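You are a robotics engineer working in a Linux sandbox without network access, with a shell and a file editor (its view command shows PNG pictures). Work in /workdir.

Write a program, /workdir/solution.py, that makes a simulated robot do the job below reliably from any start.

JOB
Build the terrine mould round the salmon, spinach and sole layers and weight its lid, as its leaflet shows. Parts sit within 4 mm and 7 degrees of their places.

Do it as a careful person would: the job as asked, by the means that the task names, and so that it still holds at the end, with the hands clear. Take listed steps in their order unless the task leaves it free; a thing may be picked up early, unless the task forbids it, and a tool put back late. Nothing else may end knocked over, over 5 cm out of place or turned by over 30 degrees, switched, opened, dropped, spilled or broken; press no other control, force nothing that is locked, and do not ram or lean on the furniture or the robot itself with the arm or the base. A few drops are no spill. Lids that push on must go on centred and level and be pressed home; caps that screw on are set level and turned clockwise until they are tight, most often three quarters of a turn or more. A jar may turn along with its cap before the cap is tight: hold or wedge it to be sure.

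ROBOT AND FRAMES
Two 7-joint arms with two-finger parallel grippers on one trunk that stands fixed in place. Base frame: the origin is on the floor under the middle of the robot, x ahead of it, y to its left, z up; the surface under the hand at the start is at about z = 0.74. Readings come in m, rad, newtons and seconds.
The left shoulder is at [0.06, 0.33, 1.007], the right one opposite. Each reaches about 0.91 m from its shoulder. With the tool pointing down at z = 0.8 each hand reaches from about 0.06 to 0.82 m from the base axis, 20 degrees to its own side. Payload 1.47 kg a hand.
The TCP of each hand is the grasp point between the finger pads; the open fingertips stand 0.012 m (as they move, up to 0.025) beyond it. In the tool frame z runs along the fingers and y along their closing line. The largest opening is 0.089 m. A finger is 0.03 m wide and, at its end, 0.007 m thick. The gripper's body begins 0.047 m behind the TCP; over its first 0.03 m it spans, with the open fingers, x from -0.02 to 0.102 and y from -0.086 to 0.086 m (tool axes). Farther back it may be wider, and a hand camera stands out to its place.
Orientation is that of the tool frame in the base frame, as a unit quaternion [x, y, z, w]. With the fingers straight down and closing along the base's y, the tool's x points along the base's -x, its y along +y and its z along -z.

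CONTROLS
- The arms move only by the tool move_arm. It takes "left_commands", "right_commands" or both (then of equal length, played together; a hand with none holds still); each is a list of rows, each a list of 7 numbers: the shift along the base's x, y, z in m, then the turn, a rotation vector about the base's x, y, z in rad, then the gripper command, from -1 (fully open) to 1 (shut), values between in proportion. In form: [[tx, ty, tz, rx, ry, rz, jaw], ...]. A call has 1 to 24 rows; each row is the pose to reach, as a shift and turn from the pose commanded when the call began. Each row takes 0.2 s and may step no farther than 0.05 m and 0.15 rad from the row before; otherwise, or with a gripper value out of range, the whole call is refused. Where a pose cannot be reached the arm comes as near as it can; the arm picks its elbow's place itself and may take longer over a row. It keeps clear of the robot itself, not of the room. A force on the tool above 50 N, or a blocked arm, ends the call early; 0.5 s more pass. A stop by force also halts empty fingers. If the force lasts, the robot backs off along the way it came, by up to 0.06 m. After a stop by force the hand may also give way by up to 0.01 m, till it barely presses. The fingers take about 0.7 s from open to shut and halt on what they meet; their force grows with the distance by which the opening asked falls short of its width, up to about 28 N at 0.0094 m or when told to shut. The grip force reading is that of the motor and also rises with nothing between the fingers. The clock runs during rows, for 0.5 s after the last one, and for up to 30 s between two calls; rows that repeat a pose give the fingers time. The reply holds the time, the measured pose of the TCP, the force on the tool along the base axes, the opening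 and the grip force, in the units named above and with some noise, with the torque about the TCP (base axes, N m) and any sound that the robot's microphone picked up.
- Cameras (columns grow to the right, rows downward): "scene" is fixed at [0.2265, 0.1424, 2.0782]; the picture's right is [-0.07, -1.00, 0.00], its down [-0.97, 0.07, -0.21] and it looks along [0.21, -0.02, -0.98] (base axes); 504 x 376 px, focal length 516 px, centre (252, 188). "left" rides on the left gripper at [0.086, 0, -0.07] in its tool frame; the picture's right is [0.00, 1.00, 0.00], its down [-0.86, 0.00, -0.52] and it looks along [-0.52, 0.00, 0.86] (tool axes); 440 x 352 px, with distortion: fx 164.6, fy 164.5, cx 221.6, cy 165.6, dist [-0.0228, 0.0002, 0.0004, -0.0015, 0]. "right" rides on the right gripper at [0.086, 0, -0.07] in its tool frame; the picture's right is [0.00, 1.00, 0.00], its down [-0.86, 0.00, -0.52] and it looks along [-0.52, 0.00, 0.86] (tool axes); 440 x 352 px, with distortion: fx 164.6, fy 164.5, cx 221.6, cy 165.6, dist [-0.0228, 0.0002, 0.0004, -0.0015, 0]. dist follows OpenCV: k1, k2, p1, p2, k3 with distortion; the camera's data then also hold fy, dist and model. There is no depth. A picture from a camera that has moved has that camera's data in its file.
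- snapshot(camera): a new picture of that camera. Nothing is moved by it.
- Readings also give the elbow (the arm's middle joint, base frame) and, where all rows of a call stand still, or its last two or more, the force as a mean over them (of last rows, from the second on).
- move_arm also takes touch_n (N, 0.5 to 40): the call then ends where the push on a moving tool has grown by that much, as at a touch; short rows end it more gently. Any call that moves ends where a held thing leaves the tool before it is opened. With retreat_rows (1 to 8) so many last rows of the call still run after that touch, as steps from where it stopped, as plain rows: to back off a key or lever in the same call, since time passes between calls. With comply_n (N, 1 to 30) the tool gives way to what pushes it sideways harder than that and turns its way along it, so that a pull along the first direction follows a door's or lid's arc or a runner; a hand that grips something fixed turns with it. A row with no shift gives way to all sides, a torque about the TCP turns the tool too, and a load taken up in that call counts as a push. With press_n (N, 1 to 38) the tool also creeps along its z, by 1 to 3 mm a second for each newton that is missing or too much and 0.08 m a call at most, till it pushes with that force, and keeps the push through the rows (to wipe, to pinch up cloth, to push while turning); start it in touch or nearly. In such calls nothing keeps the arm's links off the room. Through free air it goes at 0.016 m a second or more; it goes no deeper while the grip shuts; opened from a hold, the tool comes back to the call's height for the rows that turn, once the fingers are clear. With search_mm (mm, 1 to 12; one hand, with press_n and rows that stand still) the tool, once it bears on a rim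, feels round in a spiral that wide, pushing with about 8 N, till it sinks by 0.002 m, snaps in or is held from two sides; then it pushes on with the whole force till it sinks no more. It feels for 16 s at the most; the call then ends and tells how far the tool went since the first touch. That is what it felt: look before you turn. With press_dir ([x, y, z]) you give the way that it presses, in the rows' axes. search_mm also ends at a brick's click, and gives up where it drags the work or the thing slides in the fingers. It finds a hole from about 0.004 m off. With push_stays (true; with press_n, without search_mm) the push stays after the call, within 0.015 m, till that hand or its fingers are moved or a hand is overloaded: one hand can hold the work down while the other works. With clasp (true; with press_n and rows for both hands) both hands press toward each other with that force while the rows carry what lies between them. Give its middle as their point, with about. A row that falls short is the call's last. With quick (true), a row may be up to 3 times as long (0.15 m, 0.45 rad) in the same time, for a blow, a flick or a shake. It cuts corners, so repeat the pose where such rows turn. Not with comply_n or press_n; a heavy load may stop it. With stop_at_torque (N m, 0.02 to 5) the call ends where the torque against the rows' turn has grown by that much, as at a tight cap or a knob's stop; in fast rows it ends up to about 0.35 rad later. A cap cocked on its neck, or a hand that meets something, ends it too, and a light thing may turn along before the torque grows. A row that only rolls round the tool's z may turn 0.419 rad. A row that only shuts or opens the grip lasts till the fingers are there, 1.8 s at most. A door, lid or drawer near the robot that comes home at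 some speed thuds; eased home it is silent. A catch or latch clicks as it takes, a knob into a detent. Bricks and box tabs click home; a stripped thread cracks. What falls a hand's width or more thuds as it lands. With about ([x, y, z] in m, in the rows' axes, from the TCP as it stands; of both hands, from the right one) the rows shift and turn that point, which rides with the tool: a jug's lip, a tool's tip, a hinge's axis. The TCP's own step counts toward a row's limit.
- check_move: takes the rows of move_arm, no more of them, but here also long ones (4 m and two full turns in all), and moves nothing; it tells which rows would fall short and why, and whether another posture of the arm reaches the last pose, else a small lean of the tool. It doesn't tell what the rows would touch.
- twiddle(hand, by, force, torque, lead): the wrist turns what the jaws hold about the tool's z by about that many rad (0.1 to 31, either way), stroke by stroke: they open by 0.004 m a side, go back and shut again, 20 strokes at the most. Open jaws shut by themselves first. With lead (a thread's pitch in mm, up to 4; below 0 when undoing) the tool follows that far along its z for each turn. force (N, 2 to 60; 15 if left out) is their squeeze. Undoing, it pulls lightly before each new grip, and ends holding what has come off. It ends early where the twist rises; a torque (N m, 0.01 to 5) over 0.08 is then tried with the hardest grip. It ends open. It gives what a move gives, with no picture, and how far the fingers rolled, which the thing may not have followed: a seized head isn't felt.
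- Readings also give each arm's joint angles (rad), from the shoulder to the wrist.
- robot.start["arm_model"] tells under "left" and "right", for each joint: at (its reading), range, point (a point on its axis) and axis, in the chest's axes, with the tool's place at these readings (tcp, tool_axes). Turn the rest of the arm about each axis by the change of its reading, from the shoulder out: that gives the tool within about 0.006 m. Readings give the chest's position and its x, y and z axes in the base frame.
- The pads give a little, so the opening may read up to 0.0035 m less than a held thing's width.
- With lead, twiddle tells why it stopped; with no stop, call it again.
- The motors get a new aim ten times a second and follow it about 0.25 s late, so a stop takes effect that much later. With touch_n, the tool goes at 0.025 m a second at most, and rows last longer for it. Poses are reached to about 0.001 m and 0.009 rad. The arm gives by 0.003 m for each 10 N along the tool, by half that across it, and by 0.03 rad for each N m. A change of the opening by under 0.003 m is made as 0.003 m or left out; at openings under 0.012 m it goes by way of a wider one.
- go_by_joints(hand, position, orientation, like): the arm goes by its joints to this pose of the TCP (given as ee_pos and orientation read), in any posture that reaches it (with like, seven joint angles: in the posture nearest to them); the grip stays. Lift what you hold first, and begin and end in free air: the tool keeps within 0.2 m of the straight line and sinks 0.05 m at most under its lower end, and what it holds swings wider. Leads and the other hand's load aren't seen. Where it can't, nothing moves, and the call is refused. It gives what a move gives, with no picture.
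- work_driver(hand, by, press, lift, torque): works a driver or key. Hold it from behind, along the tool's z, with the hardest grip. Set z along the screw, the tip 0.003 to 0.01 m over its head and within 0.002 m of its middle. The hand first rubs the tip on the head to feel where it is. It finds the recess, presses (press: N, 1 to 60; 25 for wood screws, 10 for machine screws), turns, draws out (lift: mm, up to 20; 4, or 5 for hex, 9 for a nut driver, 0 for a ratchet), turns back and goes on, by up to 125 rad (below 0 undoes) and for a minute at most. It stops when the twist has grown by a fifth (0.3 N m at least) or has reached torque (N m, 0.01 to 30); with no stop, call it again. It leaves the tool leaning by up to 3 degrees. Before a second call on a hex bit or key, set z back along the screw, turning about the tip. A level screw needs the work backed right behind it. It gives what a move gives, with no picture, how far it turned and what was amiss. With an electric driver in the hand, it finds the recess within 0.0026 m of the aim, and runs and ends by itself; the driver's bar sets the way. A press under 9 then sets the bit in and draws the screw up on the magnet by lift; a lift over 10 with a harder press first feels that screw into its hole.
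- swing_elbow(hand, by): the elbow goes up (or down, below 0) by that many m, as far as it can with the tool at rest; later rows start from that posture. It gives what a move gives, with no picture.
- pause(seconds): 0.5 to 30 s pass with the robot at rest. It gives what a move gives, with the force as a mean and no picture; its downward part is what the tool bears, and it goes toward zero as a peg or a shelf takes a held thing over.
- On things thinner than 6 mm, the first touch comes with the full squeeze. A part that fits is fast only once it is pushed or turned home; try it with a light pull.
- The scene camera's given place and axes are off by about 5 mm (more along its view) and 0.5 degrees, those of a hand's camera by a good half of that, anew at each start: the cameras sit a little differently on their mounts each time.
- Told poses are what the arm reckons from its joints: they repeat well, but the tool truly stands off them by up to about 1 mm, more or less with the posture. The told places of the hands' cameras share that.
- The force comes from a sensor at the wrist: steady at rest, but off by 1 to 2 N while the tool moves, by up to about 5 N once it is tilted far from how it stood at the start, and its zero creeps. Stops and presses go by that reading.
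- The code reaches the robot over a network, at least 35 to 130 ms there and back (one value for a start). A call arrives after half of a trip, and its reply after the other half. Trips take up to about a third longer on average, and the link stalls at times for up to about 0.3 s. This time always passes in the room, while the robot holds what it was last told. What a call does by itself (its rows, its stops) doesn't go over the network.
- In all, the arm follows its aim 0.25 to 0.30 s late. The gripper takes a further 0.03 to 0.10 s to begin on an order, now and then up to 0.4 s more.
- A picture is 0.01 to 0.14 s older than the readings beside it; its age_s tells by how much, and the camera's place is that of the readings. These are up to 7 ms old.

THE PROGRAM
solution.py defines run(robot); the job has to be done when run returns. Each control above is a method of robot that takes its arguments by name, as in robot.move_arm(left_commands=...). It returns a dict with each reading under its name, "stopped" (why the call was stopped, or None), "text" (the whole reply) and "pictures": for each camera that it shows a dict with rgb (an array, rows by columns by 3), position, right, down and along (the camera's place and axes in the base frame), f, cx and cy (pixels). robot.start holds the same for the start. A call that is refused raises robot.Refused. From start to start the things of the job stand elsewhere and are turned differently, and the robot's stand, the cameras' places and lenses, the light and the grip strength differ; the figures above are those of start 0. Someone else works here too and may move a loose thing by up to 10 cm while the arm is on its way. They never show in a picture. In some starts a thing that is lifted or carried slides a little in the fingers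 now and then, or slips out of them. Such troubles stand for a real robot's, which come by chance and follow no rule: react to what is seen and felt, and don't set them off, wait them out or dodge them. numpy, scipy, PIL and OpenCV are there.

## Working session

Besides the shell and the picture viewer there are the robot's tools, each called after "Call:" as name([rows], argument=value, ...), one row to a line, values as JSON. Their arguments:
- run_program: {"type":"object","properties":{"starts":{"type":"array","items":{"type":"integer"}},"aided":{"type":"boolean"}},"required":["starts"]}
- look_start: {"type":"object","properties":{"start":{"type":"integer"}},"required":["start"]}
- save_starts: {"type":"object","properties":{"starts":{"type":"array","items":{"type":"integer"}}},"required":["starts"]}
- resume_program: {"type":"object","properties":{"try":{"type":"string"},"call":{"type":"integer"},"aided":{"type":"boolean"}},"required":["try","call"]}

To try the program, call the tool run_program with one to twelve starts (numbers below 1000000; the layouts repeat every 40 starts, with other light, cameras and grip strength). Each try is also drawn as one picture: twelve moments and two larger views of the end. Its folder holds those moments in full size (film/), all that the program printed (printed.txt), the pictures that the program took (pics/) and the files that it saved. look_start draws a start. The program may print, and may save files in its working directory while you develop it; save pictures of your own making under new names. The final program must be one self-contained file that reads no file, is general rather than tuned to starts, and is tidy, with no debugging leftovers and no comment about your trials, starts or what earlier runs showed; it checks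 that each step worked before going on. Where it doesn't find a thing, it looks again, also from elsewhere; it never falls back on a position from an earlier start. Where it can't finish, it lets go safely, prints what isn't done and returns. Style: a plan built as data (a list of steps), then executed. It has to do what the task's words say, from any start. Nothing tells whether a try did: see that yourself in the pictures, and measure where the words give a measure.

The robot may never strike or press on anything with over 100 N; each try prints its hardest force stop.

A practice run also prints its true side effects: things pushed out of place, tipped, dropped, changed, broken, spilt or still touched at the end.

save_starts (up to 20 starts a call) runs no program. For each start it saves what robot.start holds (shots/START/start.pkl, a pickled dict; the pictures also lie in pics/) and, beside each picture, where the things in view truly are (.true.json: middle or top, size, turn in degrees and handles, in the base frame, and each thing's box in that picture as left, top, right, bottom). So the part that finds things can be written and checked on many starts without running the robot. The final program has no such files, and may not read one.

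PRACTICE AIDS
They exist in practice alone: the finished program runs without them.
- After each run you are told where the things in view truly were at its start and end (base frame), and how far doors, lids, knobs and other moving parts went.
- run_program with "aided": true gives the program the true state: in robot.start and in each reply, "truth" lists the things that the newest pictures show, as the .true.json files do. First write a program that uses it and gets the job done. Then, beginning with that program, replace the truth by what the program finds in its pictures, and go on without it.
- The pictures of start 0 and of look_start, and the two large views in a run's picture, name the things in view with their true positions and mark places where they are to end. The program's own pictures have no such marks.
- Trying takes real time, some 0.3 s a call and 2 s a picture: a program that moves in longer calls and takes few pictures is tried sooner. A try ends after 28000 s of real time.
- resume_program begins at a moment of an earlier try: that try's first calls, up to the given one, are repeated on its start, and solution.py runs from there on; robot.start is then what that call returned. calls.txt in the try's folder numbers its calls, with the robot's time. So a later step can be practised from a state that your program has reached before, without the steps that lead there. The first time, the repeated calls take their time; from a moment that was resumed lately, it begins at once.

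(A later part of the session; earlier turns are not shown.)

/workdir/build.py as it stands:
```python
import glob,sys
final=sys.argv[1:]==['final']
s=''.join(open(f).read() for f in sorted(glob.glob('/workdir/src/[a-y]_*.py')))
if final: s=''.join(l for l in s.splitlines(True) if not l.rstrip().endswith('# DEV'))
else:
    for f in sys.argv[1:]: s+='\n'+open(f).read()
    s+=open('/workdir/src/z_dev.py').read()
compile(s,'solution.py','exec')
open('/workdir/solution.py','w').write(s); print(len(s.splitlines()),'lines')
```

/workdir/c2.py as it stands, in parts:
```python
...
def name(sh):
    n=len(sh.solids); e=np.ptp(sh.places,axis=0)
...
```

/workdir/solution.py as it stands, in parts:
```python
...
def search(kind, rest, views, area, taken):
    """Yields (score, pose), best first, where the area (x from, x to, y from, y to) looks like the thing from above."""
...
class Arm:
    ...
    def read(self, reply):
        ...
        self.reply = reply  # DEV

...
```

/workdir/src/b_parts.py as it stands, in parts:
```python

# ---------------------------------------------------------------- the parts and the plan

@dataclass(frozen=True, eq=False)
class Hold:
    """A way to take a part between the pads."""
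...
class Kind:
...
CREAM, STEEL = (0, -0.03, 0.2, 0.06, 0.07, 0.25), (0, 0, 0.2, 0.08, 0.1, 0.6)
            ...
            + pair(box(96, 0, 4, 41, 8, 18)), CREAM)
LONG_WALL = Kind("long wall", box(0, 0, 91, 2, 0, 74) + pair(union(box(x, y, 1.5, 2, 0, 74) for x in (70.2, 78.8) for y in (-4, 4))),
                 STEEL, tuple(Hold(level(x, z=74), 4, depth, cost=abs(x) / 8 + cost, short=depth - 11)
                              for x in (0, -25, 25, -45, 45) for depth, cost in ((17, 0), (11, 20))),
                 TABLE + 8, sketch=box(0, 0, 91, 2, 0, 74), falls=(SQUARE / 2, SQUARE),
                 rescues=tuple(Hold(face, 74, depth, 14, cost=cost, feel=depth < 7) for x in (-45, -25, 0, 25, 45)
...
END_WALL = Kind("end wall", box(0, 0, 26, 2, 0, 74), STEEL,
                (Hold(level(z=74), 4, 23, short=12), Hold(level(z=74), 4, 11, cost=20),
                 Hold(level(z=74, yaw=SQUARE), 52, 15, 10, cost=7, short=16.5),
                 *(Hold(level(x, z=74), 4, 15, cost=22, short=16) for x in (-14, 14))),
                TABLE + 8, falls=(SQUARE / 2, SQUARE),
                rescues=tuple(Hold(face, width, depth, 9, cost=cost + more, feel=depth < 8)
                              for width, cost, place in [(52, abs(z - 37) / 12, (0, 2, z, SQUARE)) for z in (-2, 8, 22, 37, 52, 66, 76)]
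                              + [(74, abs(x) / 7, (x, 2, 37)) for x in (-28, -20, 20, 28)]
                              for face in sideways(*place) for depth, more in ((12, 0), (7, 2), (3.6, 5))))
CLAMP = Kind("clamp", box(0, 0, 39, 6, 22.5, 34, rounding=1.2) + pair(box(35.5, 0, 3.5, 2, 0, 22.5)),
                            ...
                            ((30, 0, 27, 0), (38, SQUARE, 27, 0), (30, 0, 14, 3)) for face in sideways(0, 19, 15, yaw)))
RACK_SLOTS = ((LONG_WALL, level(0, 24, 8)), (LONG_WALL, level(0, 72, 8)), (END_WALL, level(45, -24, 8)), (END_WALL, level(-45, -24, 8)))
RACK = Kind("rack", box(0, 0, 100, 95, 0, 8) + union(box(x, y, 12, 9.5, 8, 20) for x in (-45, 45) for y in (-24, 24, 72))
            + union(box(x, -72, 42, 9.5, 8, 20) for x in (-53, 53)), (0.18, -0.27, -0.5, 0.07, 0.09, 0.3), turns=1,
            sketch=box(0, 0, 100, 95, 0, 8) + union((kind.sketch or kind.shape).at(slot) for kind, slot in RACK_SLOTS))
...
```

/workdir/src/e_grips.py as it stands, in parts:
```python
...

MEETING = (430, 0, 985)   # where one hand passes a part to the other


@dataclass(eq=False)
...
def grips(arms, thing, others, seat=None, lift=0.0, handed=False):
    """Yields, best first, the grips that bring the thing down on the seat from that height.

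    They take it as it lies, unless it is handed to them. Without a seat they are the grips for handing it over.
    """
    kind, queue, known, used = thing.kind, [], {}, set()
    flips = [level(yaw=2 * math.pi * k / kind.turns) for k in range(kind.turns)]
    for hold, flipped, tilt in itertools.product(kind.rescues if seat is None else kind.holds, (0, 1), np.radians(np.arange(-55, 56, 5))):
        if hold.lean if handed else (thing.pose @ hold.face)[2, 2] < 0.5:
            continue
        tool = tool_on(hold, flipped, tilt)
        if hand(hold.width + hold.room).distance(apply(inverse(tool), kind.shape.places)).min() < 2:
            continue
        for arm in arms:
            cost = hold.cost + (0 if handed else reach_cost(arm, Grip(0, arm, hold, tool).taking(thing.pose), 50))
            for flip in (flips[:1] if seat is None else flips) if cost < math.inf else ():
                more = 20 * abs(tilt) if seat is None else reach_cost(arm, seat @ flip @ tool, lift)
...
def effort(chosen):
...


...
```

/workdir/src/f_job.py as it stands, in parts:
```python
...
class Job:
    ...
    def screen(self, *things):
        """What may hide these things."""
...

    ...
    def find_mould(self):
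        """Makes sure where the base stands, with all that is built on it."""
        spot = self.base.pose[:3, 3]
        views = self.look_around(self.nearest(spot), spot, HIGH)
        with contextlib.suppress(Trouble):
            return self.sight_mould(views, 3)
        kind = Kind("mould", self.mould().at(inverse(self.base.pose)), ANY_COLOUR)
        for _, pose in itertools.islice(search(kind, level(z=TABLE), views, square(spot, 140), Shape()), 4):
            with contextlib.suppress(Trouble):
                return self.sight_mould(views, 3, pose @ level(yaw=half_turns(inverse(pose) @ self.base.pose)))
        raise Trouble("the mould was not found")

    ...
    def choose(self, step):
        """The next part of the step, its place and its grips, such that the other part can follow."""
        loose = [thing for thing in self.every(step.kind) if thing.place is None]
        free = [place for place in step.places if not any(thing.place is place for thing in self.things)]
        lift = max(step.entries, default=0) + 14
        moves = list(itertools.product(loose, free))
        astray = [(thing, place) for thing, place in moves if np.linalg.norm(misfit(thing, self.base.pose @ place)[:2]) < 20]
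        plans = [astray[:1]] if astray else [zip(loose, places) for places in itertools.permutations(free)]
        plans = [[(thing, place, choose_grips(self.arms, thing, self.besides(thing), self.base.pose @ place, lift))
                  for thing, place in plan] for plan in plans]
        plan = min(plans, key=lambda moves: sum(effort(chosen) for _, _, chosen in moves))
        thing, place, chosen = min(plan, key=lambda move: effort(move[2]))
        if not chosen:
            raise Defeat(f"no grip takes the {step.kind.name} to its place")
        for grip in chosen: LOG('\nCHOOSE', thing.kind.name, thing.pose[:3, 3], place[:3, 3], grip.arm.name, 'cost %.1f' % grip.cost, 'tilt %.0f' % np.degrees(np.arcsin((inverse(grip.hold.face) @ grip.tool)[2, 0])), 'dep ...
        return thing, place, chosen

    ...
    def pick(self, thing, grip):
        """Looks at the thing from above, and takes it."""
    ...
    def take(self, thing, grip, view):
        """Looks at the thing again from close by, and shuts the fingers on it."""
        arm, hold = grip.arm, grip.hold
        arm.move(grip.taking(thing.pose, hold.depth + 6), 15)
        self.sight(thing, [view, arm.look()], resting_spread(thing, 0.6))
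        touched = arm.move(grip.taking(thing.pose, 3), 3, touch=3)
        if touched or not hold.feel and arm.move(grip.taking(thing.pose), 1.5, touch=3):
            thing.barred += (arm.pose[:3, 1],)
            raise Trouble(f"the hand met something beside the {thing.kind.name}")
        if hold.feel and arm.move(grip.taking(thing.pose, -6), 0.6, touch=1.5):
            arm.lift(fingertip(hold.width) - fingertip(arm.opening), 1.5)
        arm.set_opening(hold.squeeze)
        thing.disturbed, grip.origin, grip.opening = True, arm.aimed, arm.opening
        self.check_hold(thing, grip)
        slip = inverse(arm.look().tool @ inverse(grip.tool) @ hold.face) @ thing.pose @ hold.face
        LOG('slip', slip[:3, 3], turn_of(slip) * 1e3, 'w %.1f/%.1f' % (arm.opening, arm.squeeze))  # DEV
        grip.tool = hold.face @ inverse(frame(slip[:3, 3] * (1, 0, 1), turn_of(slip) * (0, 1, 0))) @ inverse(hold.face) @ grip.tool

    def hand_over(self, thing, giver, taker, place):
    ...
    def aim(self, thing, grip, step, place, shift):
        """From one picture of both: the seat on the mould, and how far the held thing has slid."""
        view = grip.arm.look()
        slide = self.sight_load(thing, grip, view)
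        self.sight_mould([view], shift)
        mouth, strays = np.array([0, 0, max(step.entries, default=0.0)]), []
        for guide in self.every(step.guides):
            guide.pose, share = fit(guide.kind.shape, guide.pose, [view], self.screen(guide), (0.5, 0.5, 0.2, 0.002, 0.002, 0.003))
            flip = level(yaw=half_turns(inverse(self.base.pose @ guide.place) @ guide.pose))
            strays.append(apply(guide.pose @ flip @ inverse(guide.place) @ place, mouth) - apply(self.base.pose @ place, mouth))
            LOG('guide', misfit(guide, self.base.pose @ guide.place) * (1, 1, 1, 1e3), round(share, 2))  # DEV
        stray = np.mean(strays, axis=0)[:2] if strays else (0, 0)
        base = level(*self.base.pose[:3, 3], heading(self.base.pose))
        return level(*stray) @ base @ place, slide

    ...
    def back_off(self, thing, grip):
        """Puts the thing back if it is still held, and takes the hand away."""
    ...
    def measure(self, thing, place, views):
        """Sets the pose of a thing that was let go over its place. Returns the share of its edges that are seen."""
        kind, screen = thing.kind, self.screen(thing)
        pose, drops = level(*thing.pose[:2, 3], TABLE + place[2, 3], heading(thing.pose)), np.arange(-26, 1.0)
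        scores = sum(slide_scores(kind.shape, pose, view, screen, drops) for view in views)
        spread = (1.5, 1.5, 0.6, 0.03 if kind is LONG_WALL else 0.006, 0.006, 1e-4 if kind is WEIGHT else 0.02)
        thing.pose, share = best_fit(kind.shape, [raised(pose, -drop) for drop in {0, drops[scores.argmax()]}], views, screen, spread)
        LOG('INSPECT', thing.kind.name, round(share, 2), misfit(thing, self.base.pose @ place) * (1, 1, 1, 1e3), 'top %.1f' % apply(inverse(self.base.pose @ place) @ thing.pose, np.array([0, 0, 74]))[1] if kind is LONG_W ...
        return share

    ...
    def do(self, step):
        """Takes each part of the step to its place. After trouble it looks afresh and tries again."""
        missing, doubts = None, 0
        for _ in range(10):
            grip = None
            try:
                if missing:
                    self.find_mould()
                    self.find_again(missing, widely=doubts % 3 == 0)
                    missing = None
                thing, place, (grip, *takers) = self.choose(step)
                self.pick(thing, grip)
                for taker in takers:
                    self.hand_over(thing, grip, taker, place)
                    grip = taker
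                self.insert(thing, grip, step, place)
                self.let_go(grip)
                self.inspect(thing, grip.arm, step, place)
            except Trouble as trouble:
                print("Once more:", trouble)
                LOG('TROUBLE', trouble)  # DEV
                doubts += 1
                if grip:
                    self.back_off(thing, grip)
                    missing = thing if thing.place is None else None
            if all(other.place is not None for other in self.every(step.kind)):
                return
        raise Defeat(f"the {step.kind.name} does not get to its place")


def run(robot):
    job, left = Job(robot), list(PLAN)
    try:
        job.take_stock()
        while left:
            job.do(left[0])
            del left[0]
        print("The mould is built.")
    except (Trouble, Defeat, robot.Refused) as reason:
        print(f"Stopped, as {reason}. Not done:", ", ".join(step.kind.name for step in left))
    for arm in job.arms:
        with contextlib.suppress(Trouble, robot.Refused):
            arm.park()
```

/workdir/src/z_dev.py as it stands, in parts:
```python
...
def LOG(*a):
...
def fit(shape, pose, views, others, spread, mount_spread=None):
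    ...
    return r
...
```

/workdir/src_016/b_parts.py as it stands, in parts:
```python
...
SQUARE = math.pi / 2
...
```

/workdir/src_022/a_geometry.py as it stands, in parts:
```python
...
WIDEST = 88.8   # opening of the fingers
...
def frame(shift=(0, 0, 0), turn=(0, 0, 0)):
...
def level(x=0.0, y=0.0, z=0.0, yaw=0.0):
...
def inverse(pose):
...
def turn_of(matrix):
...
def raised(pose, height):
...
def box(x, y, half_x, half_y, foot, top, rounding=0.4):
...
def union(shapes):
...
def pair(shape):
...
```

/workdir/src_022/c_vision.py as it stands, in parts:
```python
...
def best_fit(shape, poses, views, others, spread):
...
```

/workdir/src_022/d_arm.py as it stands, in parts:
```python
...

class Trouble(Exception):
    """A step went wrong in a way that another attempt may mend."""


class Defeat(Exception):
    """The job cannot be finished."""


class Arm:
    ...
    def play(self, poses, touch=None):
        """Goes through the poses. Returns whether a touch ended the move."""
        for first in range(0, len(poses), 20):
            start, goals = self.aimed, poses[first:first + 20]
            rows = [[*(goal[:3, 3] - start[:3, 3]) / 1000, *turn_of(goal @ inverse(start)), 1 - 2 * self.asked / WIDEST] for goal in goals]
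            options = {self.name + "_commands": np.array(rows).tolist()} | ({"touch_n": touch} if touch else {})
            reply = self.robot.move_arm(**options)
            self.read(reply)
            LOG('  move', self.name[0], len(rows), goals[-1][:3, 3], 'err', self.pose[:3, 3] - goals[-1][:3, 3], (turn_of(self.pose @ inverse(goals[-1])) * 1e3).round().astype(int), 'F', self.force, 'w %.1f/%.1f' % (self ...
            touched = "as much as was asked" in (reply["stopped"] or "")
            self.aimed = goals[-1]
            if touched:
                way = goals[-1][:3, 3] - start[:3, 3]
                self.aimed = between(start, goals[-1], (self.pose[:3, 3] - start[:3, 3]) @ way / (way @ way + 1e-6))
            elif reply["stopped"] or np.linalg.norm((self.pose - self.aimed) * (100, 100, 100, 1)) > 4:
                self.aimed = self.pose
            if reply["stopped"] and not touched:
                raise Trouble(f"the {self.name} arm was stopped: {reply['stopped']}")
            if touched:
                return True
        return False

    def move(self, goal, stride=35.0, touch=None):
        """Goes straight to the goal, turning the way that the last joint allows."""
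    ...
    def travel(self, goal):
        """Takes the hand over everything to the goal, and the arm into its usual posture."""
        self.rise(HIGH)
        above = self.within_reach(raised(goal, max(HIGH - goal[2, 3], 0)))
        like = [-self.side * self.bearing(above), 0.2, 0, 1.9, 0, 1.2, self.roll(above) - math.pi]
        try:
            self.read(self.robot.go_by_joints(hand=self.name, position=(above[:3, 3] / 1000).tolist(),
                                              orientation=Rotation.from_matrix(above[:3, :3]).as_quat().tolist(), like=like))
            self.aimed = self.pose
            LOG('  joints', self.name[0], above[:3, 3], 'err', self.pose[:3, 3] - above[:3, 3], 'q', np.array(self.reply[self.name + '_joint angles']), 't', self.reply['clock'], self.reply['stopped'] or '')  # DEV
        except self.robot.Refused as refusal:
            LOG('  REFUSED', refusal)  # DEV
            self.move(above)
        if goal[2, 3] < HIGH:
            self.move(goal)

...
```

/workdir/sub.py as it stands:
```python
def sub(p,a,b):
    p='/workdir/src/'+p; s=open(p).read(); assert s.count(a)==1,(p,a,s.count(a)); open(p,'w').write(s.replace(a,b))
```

Call:
run_program(starts=[107,111,112,114,115,117])

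```text
start 107: the program ran to its end; ended at 648 s after 399 calls; force stops 0; side effects: none; picture: runs/026_start107/film.png
truly, at the start (base frame, m): mould base middle [0.56, 0.065, 0.749], turned -90.0 degrees; long wall middle [0.52, 0.315, 0.785], turned -90.0 degrees; end wall middle [0.472, 0.36, 0.785], turned -90.0 degrees; wall clamp middle [0.37, 0.094, 0.757], turned 25.0 degrees; long wall middle [0.568, 0.315, 0.785], turned -90.0 degrees; end wall middle [0.472, 0.27, 0.785], turned -90.0 degrees; wall clamp middle [0.684, 0.268, 0.757], turned 44.0 degrees; salmon layer middle [0.523, -0.182, 0.752], turned -91.0 degrees; spinach layer middle [0.601, -0.184, 0.752], turned -91.0 degrees; sole layer middle [0.445, -0.181, 0.752], turned -91.0 degrees; press lid middle [0.454, 0.109, 0.759], turned -86.0 degrees; press weight middle [0.343, 0.213, 0.755], turned -49.0 degrees; press weight middle [0.695, -0.039, 0.755], turned 49.0 degrees; draining rack middle [0.496, 0.315, 0.75], turned -90.0 degrees; fillet tray middle [0.523, -0.182, 0.744], turned -91.0 degrees
truly, at the end (base frame, m): mould base middle [0.56, 0.065, 0.749], turned -90.0 degrees; long wall middle [0.531, 0.065, 0.785], turned 90.0 degrees; end wall middle [0.561, -0.009, 0.785], turned 180.0 degrees; wall clamp middle [0.56, 0.139, 0.817], turned 91.0 degrees; long wall middle [0.589, 0.065, 0.785], turned -90.0 degrees; end wall middle [0.559, 0.139, 0.785], turned -180.0 degrees; wall clamp middle [0.56, -0.01, 0.817], turned 90.0 degrees; press lid middle [0.56, 0.065, 0.827], turned -90.0 degrees; press weight middle [0.56, 0.028, 0.833], turned 4.0 degrees; press weight middle [0.56, 0.103, 0.833], turned 147.0 degrees; wire rack middle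 [0.406, 0.59, 0.755], turned -90.0 degrees; draining rack middle [0.496, 0.315, 0.75], turned -90.0 degrees; drip plate middle [0.566, 0.595, 0.757], turned -90.0 degrees; press ram middle [0.561, -0.628, 0.789], turned -90.0 degrees; spirit burner middle [0.456, 0.737, 0.758], turned -90.0 degrees; fillet tray middle [0.523, -0.182, 0.744], turned -91.0 degrees
The mould is built.

start 111: the program ran to its end; ended at 962 s after 519 calls; force stops 0; side effects: none; picture: runs/026_start111/film.png
truly, at the start (base frame, m): mould base middle [0.588, -0.034, 0.749], turned -87.0 degrees; long wall middle [0.559, 0.233, 0.785], turned -93.0 degrees; end wall middle [0.514, 0.281, 0.785], turned -93.0 degrees; wall clamp middle [0.69, 0.167, 0.757], turned -31.0 degrees; long wall middle [0.607, 0.23, 0.785], turned -93.0 degrees; end wall middle [0.509, 0.191, 0.785], turned -93.0 degrees; wall clamp middle [0.384, 0.171, 0.757], turned -130.0 degrees; salmon layer middle [0.598, -0.269, 0.752], turned -97.0 degrees; spinach layer middle [0.675, -0.278, 0.752], turned -97.0 degrees; sole layer middle [0.52, -0.26, 0.752], turned -97.0 degrees; press lid middle [0.418, 0.025, 0.759], turned -68.0 degrees; press weight middle [0.715, 0.066, 0.755], turned 24.0 degrees; press weight middle [0.728, -0.068, 0.755], turned -125.0 degrees; draining rack middle [0.535, 0.234, 0.75], turned -93.0 degrees; fillet tray middle [0.598, -0.269, 0.744], turned -97.0 degrees; wire rack middle [0.456, 0.49, 0.755], turned -90.0 degrees
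truly, at the end (base frame, m): mould base middle [0.588, -0.034, 0.749], turned -87.0 degrees; long wall middle [0.559, -0.036, 0.785], turned -87.0 degrees; end wall middle [0.585, 0.04, 0.785], turned -177.0 degrees; wall clamp middle [0.592, -0.108, 0.817], turned -87.0 degrees; long wall middle [0.617, -0.032, 0.785], turned -87.0 degrees; end wall middle [0.592, -0.108, 0.785], turned -177.0 degrees; wall clamp middle [0.585, 0.041, 0.817], turned -87.0 degrees; press lid middle [0.589, -0.033, 0.827], turned -87.0 degrees; press weight middle [0.588, 0.005, 0.833], turned -78.0 degrees; press weight middle [0.59, -0.07, 0.833], turned 3.0 degrees; wire rack middle [0.456, 0.49, 0.755], turned -90.0 degrees; wood chip cup middle [0.424, 0.637, 0.75], turned -90.0 degrees; spirit burner middle [0.506, 0.637, 0.758], turned -90.0 degrees; drip plate middle [0.616, 0.495, 0.757], turned -90.0 degrees; draining rack middle [0.535, 0.234, 0.75], turned -93.0 degrees; fillet tray middle [0.598, -0.269, 0.744], turned -97.0 degrees
Once more: the right arm was stopped: stopped in row 4 (right hand): the held thing left the tool; the commanded pose is now the measured one
Once more: the sole layer is not where it was
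Once more: the left arm was stopped: stopped in row 5 (left hand): the held thing left the tool; the commanded pose is now the measured one
Once more: the right arm was stopped: stopped in row 4 (right hand): the held thing left the tool; the commanded pose is now the measured one
The mould is built.

start 112: the program ran to its end; ended at 774 s after 439 calls; force stops 0; side effects: none; picture: runs/026_start112/film.png
truly, at the start (base frame, m): mould base middle [0.542, -0.092, 0.749], turned -87.0 degrees; long wall middle [0.533, 0.173, 0.785], turned -84.0 degrees; end wall middle [0.481, 0.213, 0.785], turned -84.0 degrees; wall clamp middle [0.336, 0.154, 0.757], turned 132.0 degrees; long wall middle [0.581, 0.177, 0.785], turned -84.0 degrees; end wall middle [0.489, 0.123, 0.785], turned -84.0 degrees; wall clamp middle [0.645, -0.105, 0.757], turned 158.0 degrees; salmon layer middle [0.478, -0.316, 0.752], turned -92.0 degrees; spinach layer middle [0.556, -0.319, 0.752], turned -92.0 degrees; sole layer middle [0.4, -0.312, 0.752], turned -92.0 degrees; press lid middle [0.417, -0.077, 0.759], turned 72.0 degrees; press weight middle [0.666, -0.223, 0.755], turned 70.0 degrees; press weight middle [0.756, 0.104, 0.755], turned 13.0 degrees; draining rack middle [0.509, 0.17, 0.75], turned -84.0 degrees; fillet tray middle [0.478, -0.316, 0.744], turned -92.0 degrees; wire rack middle [0.406, 0.44, 0.755], turned -90.0 degrees
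truly, at the end (base frame, m): mould base middle [0.542, -0.092, 0.749], turned -87.0 degrees; long wall middle [0.512, -0.093, 0.785], turned 93.0 degrees; end wall middle [0.546, -0.166, 0.785], turned -177.0 degrees; wall clamp middle [0.545, -0.166, 0.817], turned 93.0 degrees; long wall middle [0.571, -0.09, 0.785], turned -87.0 degrees; end wall middle [0.538, -0.017, 0.785], turned -177.0 degrees; wall clamp middle [0.538, -0.017, 0.817], turned -87.0 degrees; press lid middle [0.542, -0.091, 0.827], turned 93.0 degrees; press weight middle [0.541, -0.054, 0.833], turned 175.0 degrees; press weight middle [0.545, -0.128, 0.833], turned -89.0 degrees; wire rack middle [0.406, 0.44, 0.755], turned -90.0 degrees; wood chip cup middle [0.374, 0.587, 0.75], turned -90.0 degrees; spirit burner middle [0.456, 0.587, 0.758], turned -90.0 degrees; drip plate middle [0.566, 0.445, 0.757], turned -90.0 degrees; fillet tray middle [0.478, -0.316, 0.744], turned -92.0 degrees; sardine tray middle [0.411, 0.723, 0.744], turned -90.0 degrees
The mould is built.

start 114: the program ran to its end; ended at 698 s after 402 calls; force stops 0; side effects: none; picture: runs/026_start114/film.png
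truly, at the start (base frame, m): mould base middle [0.534, 0.002, 0.749], turned -88.0 degrees; long wall middle [0.589, 0.262, 0.785], turned -100.0 degrees; end wall middle [0.55, 0.315, 0.785], turned -100.0 degrees; wall clamp middle [0.407, 0.324, 0.757], turned -32.0 degrees; long wall middle [0.636, 0.254, 0.785], turned -100.0 degrees; end wall middle [0.534, 0.227, 0.785], turned -100.0 degrees; wall clamp middle [0.419, 0.127, 0.757], turned -175.0 degrees; salmon layer middle [0.518, -0.227, 0.752], turned -87.0 degrees; spinach layer middle [0.596, -0.223, 0.752], turned -87.0 degrees; sole layer middle [0.44, -0.23, 0.752], turned -87.0 degrees; press lid middle [0.396, -0.011, 0.759], turned -141.0 degrees; press weight middle [0.683, 0.056, 0.755], turned -124.0 degrees; press weight middle [0.66, -0.012, 0.755], turned -173.0 degrees; draining rack middle [0.565, 0.267, 0.75], turned -100.0 degrees; fillet tray middle [0.518, -0.227, 0.744], turned -87.0 degrees; wire rack middle [0.406, 0.54, 0.755], turned -90.0 degrees
truly, at the end (base frame, m): mould base middle [0.534, 0.002, 0.749], turned -88.0 degrees; long wall middle [0.505, 0.001, 0.785], turned 92.0 degrees; end wall middle [0.537, -0.072, 0.785], turned -178.0 degrees; wall clamp middle [0.531, 0.077, 0.817], turned 91.0 degrees; long wall middle [0.563, 0.003, 0.785], turned -88.0 degrees; end wall middle [0.533, 0.077, 0.785], turned -178.0 degrees; wall clamp middle [0.535, -0.073, 0.817], turned -88.0 degrees; press lid middle [0.534, 0.003, 0.827], turned -88.0 degrees; press weight middle [0.532, 0.04, 0.833], turned -11.0 degrees; press weight middle [0.536, -0.034, 0.833], turned 107.0 degrees; wire rack middle [0.406, 0.54, 0.755], turned -90.0 degrees; drip plate middle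 [0.566, 0.545, 0.757], turned -90.0 degrees; press ram middle [0.561, -0.678, 0.789], turned -90.0 degrees; draining rack middle [0.565, 0.267, 0.75], turned -100.0 degrees; fillet tray middle [0.518, -0.227, 0.744], turned -87.0 degrees; strainer basket middle [0.681, -0.634, 0.781], turned -90.0 degrees
The mould is built.

start 115: the program ran to its end; ended at 764 s after 427 calls; force stops 0; side effects: none; picture: runs/026_start115/film.png
truly, at the start (base frame, m): mould base middle [0.499, -0.14, 0.749], turned -88.0 degrees; long wall middle [0.491, 0.103, 0.785], turned -87.0 degrees; end wall middle [0.441, 0.145, 0.785], turned -87.0 degrees; wall clamp middle [0.409, 0.238, 0.757], turned 106.0 degrees; long wall middle [0.539, 0.105, 0.785], turned -87.0 degrees; end wall middle [0.446, 0.055, 0.785], turned -87.0 degrees; wall clamp middle [0.349, 0.053, 0.761], turned 130.0 degrees; salmon layer middle [0.532, -0.377, 0.752], turned -88.0 degrees; spinach layer middle [0.61, -0.374, 0.752], turned -88.0 degrees; sole layer middle [0.454, -0.38, 0.752], turned -88.0 degrees; press lid middle [0.366, -0.189, 0.759], turned -76.0 degrees; press weight middle [0.7, -0.176, 0.755], turned 170.0 degrees; press weight middle [0.59, -0.043, 0.755], turned -84.0 degrees; fillet tray middle [0.532, -0.377, 0.744], turned -88.0 degrees; draining rack middle [0.467, 0.101, 0.75], turned -87.0 degrees; wire rack middle [0.406, 0.39, 0.755], turned -90.0 degrees
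truly, at the end (base frame, m): mould base middle [0.499, -0.14, 0.749], turned -88.0 degrees; long wall middle [0.47, -0.141, 0.785], turned 91.0 degrees; end wall middle [0.501, -0.215, 0.785], turned -178.0 degrees; wall clamp middle [0.501, -0.215, 0.817], turned -88.0 degrees; long wall middle [0.528, -0.14, 0.785], turned -88.0 degrees; end wall middle [0.497, -0.065, 0.785], turned -179.0 degrees; wall clamp middle [0.497, -0.066, 0.817], turned -88.0 degrees; press lid middle [0.499, -0.14, 0.827], turned -88.0 degrees; press weight middle [0.5, -0.177, 0.833], turned 89.0 degrees; press weight middle [0.498, -0.103, 0.833], turned -152.0 degrees; wood chip cup middle [0.374, 0.537, 0.75], turned -90.0 degrees; wire rack middle [0.406, 0.39, 0.755], turned -90.0 degrees; spirit burner middle [0.456, 0.537, 0.758], turned -90.0 degrees; fillet tray middle [0.532, -0.377, 0.744], turned -88.0 degrees; drip plate middle [0.566, 0.395, 0.757], turned -90.0 degrees; sardine middle [0.383, 0.673, 0.752], turned -90.0 degrees
Once more: the weight is not where it was
The mould is built.

start 117: the program ran to its end; ended at 807 s after 451 calls; force stops 0; side effects: none; picture: runs/026_start117/film.png
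truly, at the start (base frame, m): mould base middle [0.649, 0.039, 0.749], turned -88.0 degrees; long wall middle [0.62, 0.265, 0.785], turned -90.0 degrees; end wall middle [0.572, 0.31, 0.785], turned -90.0 degrees; wall clamp middle [0.438, 0.149, 0.757], turned 168.0 degrees; long wall middle [0.668, 0.265, 0.785], turned -90.0 degrees; end wall middle [0.572, 0.22, 0.785], turned -90.0 degrees; wall clamp middle [0.741, 0.166, 0.757], turned 163.0 degrees; salmon layer middle [0.566, -0.208, 0.752], turned -81.0 degrees; spinach layer middle [0.643, -0.196, 0.752], turned -81.0 degrees; sole layer middle [0.489, -0.22, 0.752], turned -81.0 degrees; press lid middle [0.53, 0.027, 0.759], turned 110.0 degrees; press weight middle [0.77, -0.103, 0.755], turned -95.0 degrees; press weight middle [0.773, 0.02, 0.755], turned -29.0 degrees; fillet tray middle [0.566, -0.208, 0.744], turned -81.0 degrees; draining rack middle [0.596, 0.265, 0.75], turned -90.0 degrees
truly, at the end (base frame, m): mould base middle [0.649, 0.039, 0.749], turned -88.0 degrees; long wall middle [0.62, 0.038, 0.785], turned 92.0 degrees; end wall middle [0.652, -0.036, 0.785], turned -178.0 degrees; wall clamp middle [0.651, -0.036, 0.817], turned -88.0 degrees; long wall middle [0.678, 0.04, 0.785], turned -88.0 degrees; end wall middle [0.647, 0.113, 0.785], turned -179.0 degrees; wall clamp middle [0.647, 0.113, 0.817], turned 92.0 degrees; press lid middle [0.65, 0.038, 0.827], turned 92.0 degrees; press weight middle [0.651, 0.0, 0.833], turned -6.0 degrees; press weight middle [0.649, 0.074, 0.833], turned 63.0 degrees; wire rack middle [0.506, 0.54, 0.755], turned -90.0 degrees; draining rack middle [0.596, 0.265, 0.75], turned -90.0 degrees; drip plate middle [0.666, 0.545, 0.757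], turned -90.0 degrees; fillet tray middle [0.566, -0.208, 0.744], turned -81.0 degrees
Once more: the left arm was stopped: stopped in row 3 (left hand): the held thing left the tool; the commanded pose is now the measured one
The mould is built.
```

```bash
cd /workdir && ls; ls v | head -80; ls shots | head -50; ls shots/0 shots/0/pics 2>/dev/null
```

```text
b1.py
b2.py
b3.py
ba.pkl
ba.py
build.py
c1.py
c2.pkl
c2.py
c3.py
d1.py
d10.py
d2.py
d3.py
d4.py
d5.pkl
d5.py
d6.pkl
d6.py
d7.py
d8.py
d9.py
dev.py
dims.py
dr.py
ev.py
explore_lib.py
ik.py
lg.py
m1.py
mont.py
mv.py
o1
o2
par1.pkl
par2.pkl
pics
q1.py
q10.py
q2.py
q3.py
q4.py
q5.py
q6.py
q7.py
q8.py
q9.py
runs
s1.py
shots
solution.py
src
src_015
src_016
src_019
src_022
start0
sub.py
t1.py
t2.py
t3.py
t4.py
t5.py
t6.py
t7.py
t8.py
t9.py
tab.py
v
w1.py
w2.py
w3.py
w4.py
x_drops.py
x_inject.py
a.png
b.png
c.png
e0.png
e1.png
e2.png
e3.png
e4.png
m0.png
m1.png
m2.png
o0.png
o1.png
o10.png
o11.png
o12.png
o13.png
o14.png
o15.png
o16.png
o17.png
o18.png
o19.png
o2.png
o20.png
o21.png
o22.png
o23.png
o24.png
o3.png
o4.png
o5.png
o6.png
o7.png
o8.png
o9.png
s0_left.png
s0_right.png
s0_scene.png
0
1
10
11
12
13
14
15
16
17
18
19
2
20
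21
22
23
24
25
26
27
28
29
3
30
31
32
33
34
35
36
37
38
39
4
5
6
7
8
9
shots/0:
pics
start.pkl

shots/0/pics:
000_left.json
000_left.png
000_left.true.json
000_right.json
000_right.png
000_right.true.json
000_scene.json
000_scene.png
000_scene.true.json
```

```bash
cd /workdir && cat > lf.py <<'E'
import cv2, numpy as np
ims=[]
for n in [0,3,7,11,15,19,23,27,31,35,38,39]:
    im=cv2.imread(f'shots/{n}/pics/000_scene.png')
    ims.append(cv2.resize(im[0:170,100:420],None,fx=1.6,fy=1.6,interpolation=cv2.INTER_CUBIC))
cv2.imwrite('v/a.png',np.vstack([np.hstack(ims[i:i+3]) for i in range(0,12,3)]))
E
python3 lf.py; ls runs/025_start99/film | head -20; ls runs/025_start99/pics | head; ls runs | head -20
```

```text
00_0s.png
01_31s.png
02_104s.png
03_133s.png
04_168s.png
05_242s.png
06_301s.png
07_418s.png
08_519s.png
09_640s.png
10_886s.png
11_934s.png
000_left.json
000_left.png
000_right.json
000_right.png
000_scene.json
000_scene.png
003_left.json
003_left.png
006_left.json
006_left.png
002_start1
004_start0
005_start6
006_start6
007_start0
007_start12
007_start18
007_start2
007_start20
007_start21
007_start29
007_start30
007_start33
007_start38
007_start4
007_start5
008_start0
008_start6
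008_start9
009_start6
```

View /workdir/v/a.png

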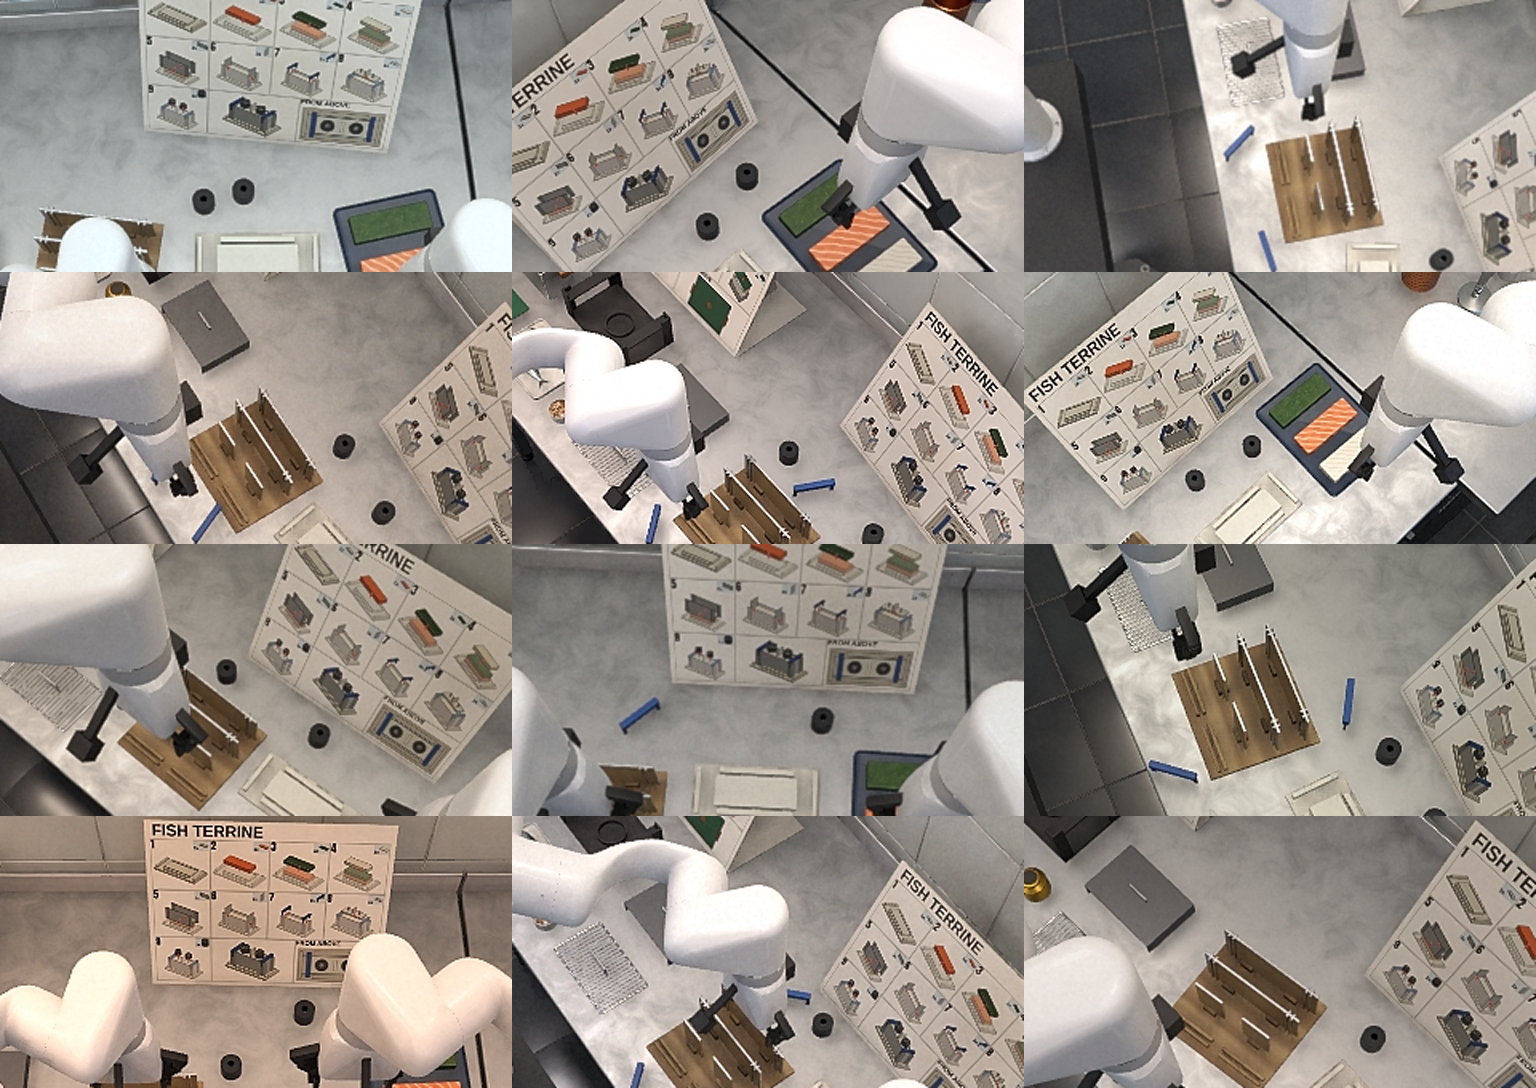

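```bash
cd /workdir && cp -r src src_026 && cat > lint.py <<'E'
import ast,re,sys,collections
src=open('solution.py').read(); tree=ast.parse(src)
words=collections.Counter(re.findall(r'[A-Za-z_]\w*',src))
for n in ast.walk(tree):
    if isinstance(n,(ast.FunctionDef,ast.ClassDef)) and words[n.name]<2 and not n.name.startswith('__'): print('unused def',n.name)
    if isinstance(n,ast.FunctionDef):
        loads={m.id for m in ast.walk(n) if isinstance(m,ast.Name) and isinstance(m.ctx,ast.Load)}
        stores={m.id for m in ast.walk(n) if isinstance(m,ast.Name) and isinstance(m.ctx,ast.Store)}|{a.arg for a in n.args.args}|{m.name for m in ast.walk(n) if isinstance(m,ast.ExceptHandler) and m.name}
        for s in stores-loads-{'_','self'}: print('unused',s,'in',n.name)
for n in tree.body:
    if isinstance(n,ast.Assign):
        for m in ast.walk(n.targets[0]):
            if isinstance(m,ast.Name) and words[m.id]<2: print('unused const',m.id)
    if isinstance(n,(ast.Import,ast.ImportFrom)):
        for a in n.names:
            if words[a.asname or a.name]<2: print('unused import',a.name)
st={m.attr for m in ast.walk(tree) if isinstance(m,ast.Attribute) and isinstance(m.ctx,ast.Store)}
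ld={m.attr for m in ast.walk(tree) if isinstance(m,ast.Attribute) and isinstance(m.ctx,ast.Load)}
print('attrs never read',st-ld)
for c in tree.body:
    if isinstance(c,ast.ClassDef):
        for a in c.body:
            if isinstance(a,ast.AnnAssign) and a.target.id not in ld: print('field never read',c.name,a.target.id)
print('long lines',[(i+1,len(l)) for i,l in enumerate(src.splitlines()) if len(l)>130])
print([l for l in src.splitlines() if re.search('LOG|DEV|open\(|pickle|truth',l)])
E
python3 build.py final && python3 lint.py; python3 --version
```

```text
1248 lines
unused def run
unused refusal in travel
unused share in aim
attrs never read set()
long lines [(222, 133), (234, 136), (256, 136), (571, 139), (725, 138), (1063, 131), (1120, 131), (1190, 134)]
[]
Python 3.13.15/workdir/lint.py:25: SyntaxWarning: invalid escape sequence '\('
  print([l for l in src.splitlines() if re.search('LOG|DEV|open\(|pickle|truth',l)])
```

```bash
cd /workdir && cat > e1.py <<'E'
from sub import sub
sub('d_arm.py', '''        except self.robot.Refused as refusal:
            LOG('  REFUSED', refusal)  # DEV
''', '''        except self.robot.Refused:
            LOG('  REFUSED')  # DEV
''')
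sub('d_arm.py', '''            rows = [[*(goal[:3, 3] - start[:3, 3]) / 1000, *turn_of(goal @ inverse(start)), 1 - 2 * self.asked / WIDEST] for goal in goals]
            options = {self.name + "_commands": np.array(rows).tolist()} | ({"touch_n": touch} if touch else {})
            reply = self.robot.move_arm(**options)
''', '''            rows = [[*(goal[:3, 3] - start[:3, 3]) / 1000, *turn_of(goal @ inverse(start)), 1 - 2 * self.asked / WIDEST]
                    for goal in goals]
            options = {self.name + "_commands": np.array(rows).tolist()} | ({"touch_n": touch} if touch else {})
            try:
                reply = self.robot.move_arm(**options)
            except self.robot.Refused as refusal:
                raise Trouble(f"a move of the {self.name} arm was refused: {refusal}") from refusal
''')
sub('d_arm.py', '''class Trouble(Exception):
    """A step went wrong in a way that another attempt may mend."""


class Defeat(Exception):
    """The job cannot be finished."""
''', '''class Trouble(Exception):
    """Something went wrong, or is not as it was seen."""
''')
sub('f_job.py', '''            guide.pose, share = fit(guide.kind.shape, guide.pose, [view], self.screen(guide), (0.5, 0.5, 0.2, 0.002, 0.002, 0.003))
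''', '''            guide.pose, _ = fit(guide.kind.shape, guide.pose, [view], self.screen(guide), (0.5, 0.5, 0.2, 0.002, 0.002, 0.003))
''')
sub('f_job.py', '''(1, 1, 1, 1e3), round(share, 2))  # DEV
        stray =''', '''(1, 1, 1, 1e3), round(_, 2))  # DEV
        stray =''')
sub('f_job.py', '''        thing, place, chosen = min(plan, key=lambda move: effort(move[2]))
        if not chosen:
            raise Defeat(f"no grip takes the {step.kind.name} to its place")
''', '''        thing, place, chosen = min(plan, key=lambda move: effort(move[2]))
''')
sub('f_job.py', '''                thing, place, (grip, *takers) = self.choose(step)
                self.pick(thing, grip)
                for taker in takers:
''', '''                thing, place, chosen = self.choose(step)
                if not chosen:
                    missing = thing
                    raise Trouble(f"no grip takes the {step.kind.name} to its place")
                grip, *takers = chosen
                self.pick(thing, grip)
                for taker in takers:
''')
sub('f_job.py', '''                    self.back_off(thing, grip)
                    missing = thing if thing.place is None else None
''', '''                    missing = thing if thing.place is None else None
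                    with contextlib.suppress(Trouble):
                        self.back_off(thing, grip)
''')
sub('f_job.py', '''        raise Defeat(f"the {step.kind.name} does not get to its place")''', '''        raise Trouble(f"the {step.kind.name} does not get to its place")''')
sub('f_job.py', '''    except (Trouble, Defeat, robot.Refused) as reason:''', '''    except Trouble as reason:''')
sub('f_job.py', '''contextlib.suppress(Trouble, robot.Refused):''', '''contextlib.suppress(Trouble):''')
sub('f_job.py', '''        thing.pose, share = best_fit(kind.shape, [raised(pose, -drop) for drop in {0, drops[scores.argmax()]}], views, screen, spread)
''', '''        starts = [raised(pose, -drop) for drop in {0, drops[scores.argmax()]}]
        thing.pose, share = best_fit(kind.shape, starts, views, screen, spread)
''')
sub('f_job.py', '''        grip.tool = hold.face @ inverse(frame(slip[:3, 3] * (1, 0, 1), turn_of(slip) * (0, 1, 0))) @ inverse(hold.face) @ grip.tool
''', '''        along_pads = frame(slip[:3, 3] * (1, 0, 1), turn_of(slip) * (0, 1, 0))
        grip.tool = hold.face @ inverse(along_pads) @ inverse(hold.face) @ grip.tool
''')
sub('e_grips.py', '''    for hold, flipped, tilt in itertools.product(kind.rescues if seat is None else kind.holds, (0, 1), np.radians(np.arange(-55, 56, 5))):
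''', '''    for hold, flipped, tilt in itertools.product(kind.rescues if seat is None else kind.holds, (0, 1), TILTS):
''')
sub('e_grips.py', '''MEETING = (430, 0, 985)   # where one hand passes a part to the other
''', '''MEETING = (430, 0, 985)   # where one hand passes a part to the other
TILTS = np.radians(np.arange(-55, 56, 5))   # of the tool, about the closing line
''')
sub('b_parts.py', '''LONG_WALL = Kind("long wall", box(0, 0, 91, 2, 0, 74) + pair(union(box(x, y, 1.5, 2, 0, 74) for x in (70.2, 78.8) for y in (-4, 4))),
                 STEEL, tuple(Hold(level(x, z=74), 4, depth, cost=abs(x) / 8 + cost, short=depth - 11)
                              for x in (0, -25, 25, -45, 45) for depth, cost in ((17, 0), (11, 20))),
''', '''RIBS = pair(union(box(x, y, 1.5, 2, 0, 74) for x in (70.2, 78.8) for y in (-4, 4)))
LONG_WALL = Kind("long wall", box(0, 0, 91, 2, 0, 74) + RIBS, STEEL,
                 tuple(Hold(level(x, z=74), 4, depth, cost=abs(x) / 8 + cost, short=depth - 11)
                       for x in (0, -25, 25, -45, 45) for depth, cost in ((17, 0), (11, 20))),
''')
sub('b_parts.py', '''                              for width, cost, place in [(52, abs(z - 37) / 12, (0, 2, z, SQUARE)) for z in (-2, 8, 22, 37, 52, 66, 76)]
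''', '''                              for width, cost, place in
                              [(52, abs(z - 37) / 12, (0, 2, z, SQUARE)) for z in (-2, 8, 22, 37, 52, 66, 76)]
''')
sub('b_parts.py', '''RACK_SLOTS = ((LONG_WALL, level(0, 24, 8)), (LONG_WALL, level(0, 72, 8)), (END_WALL, level(45, -24, 8)), (END_WALL, level(-45, -24, 8)))
''', '''RACK_SLOTS = ((LONG_WALL, level(0, 24, 8)), (LONG_WALL, level(0, 72, 8)),
              (END_WALL, level(45, -24, 8)), (END_WALL, level(-45, -24, 8)))
''')
sub('b_parts.py', '''# ---------------------------------------------------------------- the parts and the plan
''', '''# ---------------------------------------------------------------- the parts and the plan
''')
E
python3 e1.py && grep -n "Defeat" src/*.py x_*.py; python3 build.py final && python3 lint.py 2>/dev/null; python3 build.py
```

```text
1257 lines
unused def run
attrs never read set()
long lines []
[]
1311 lines
```

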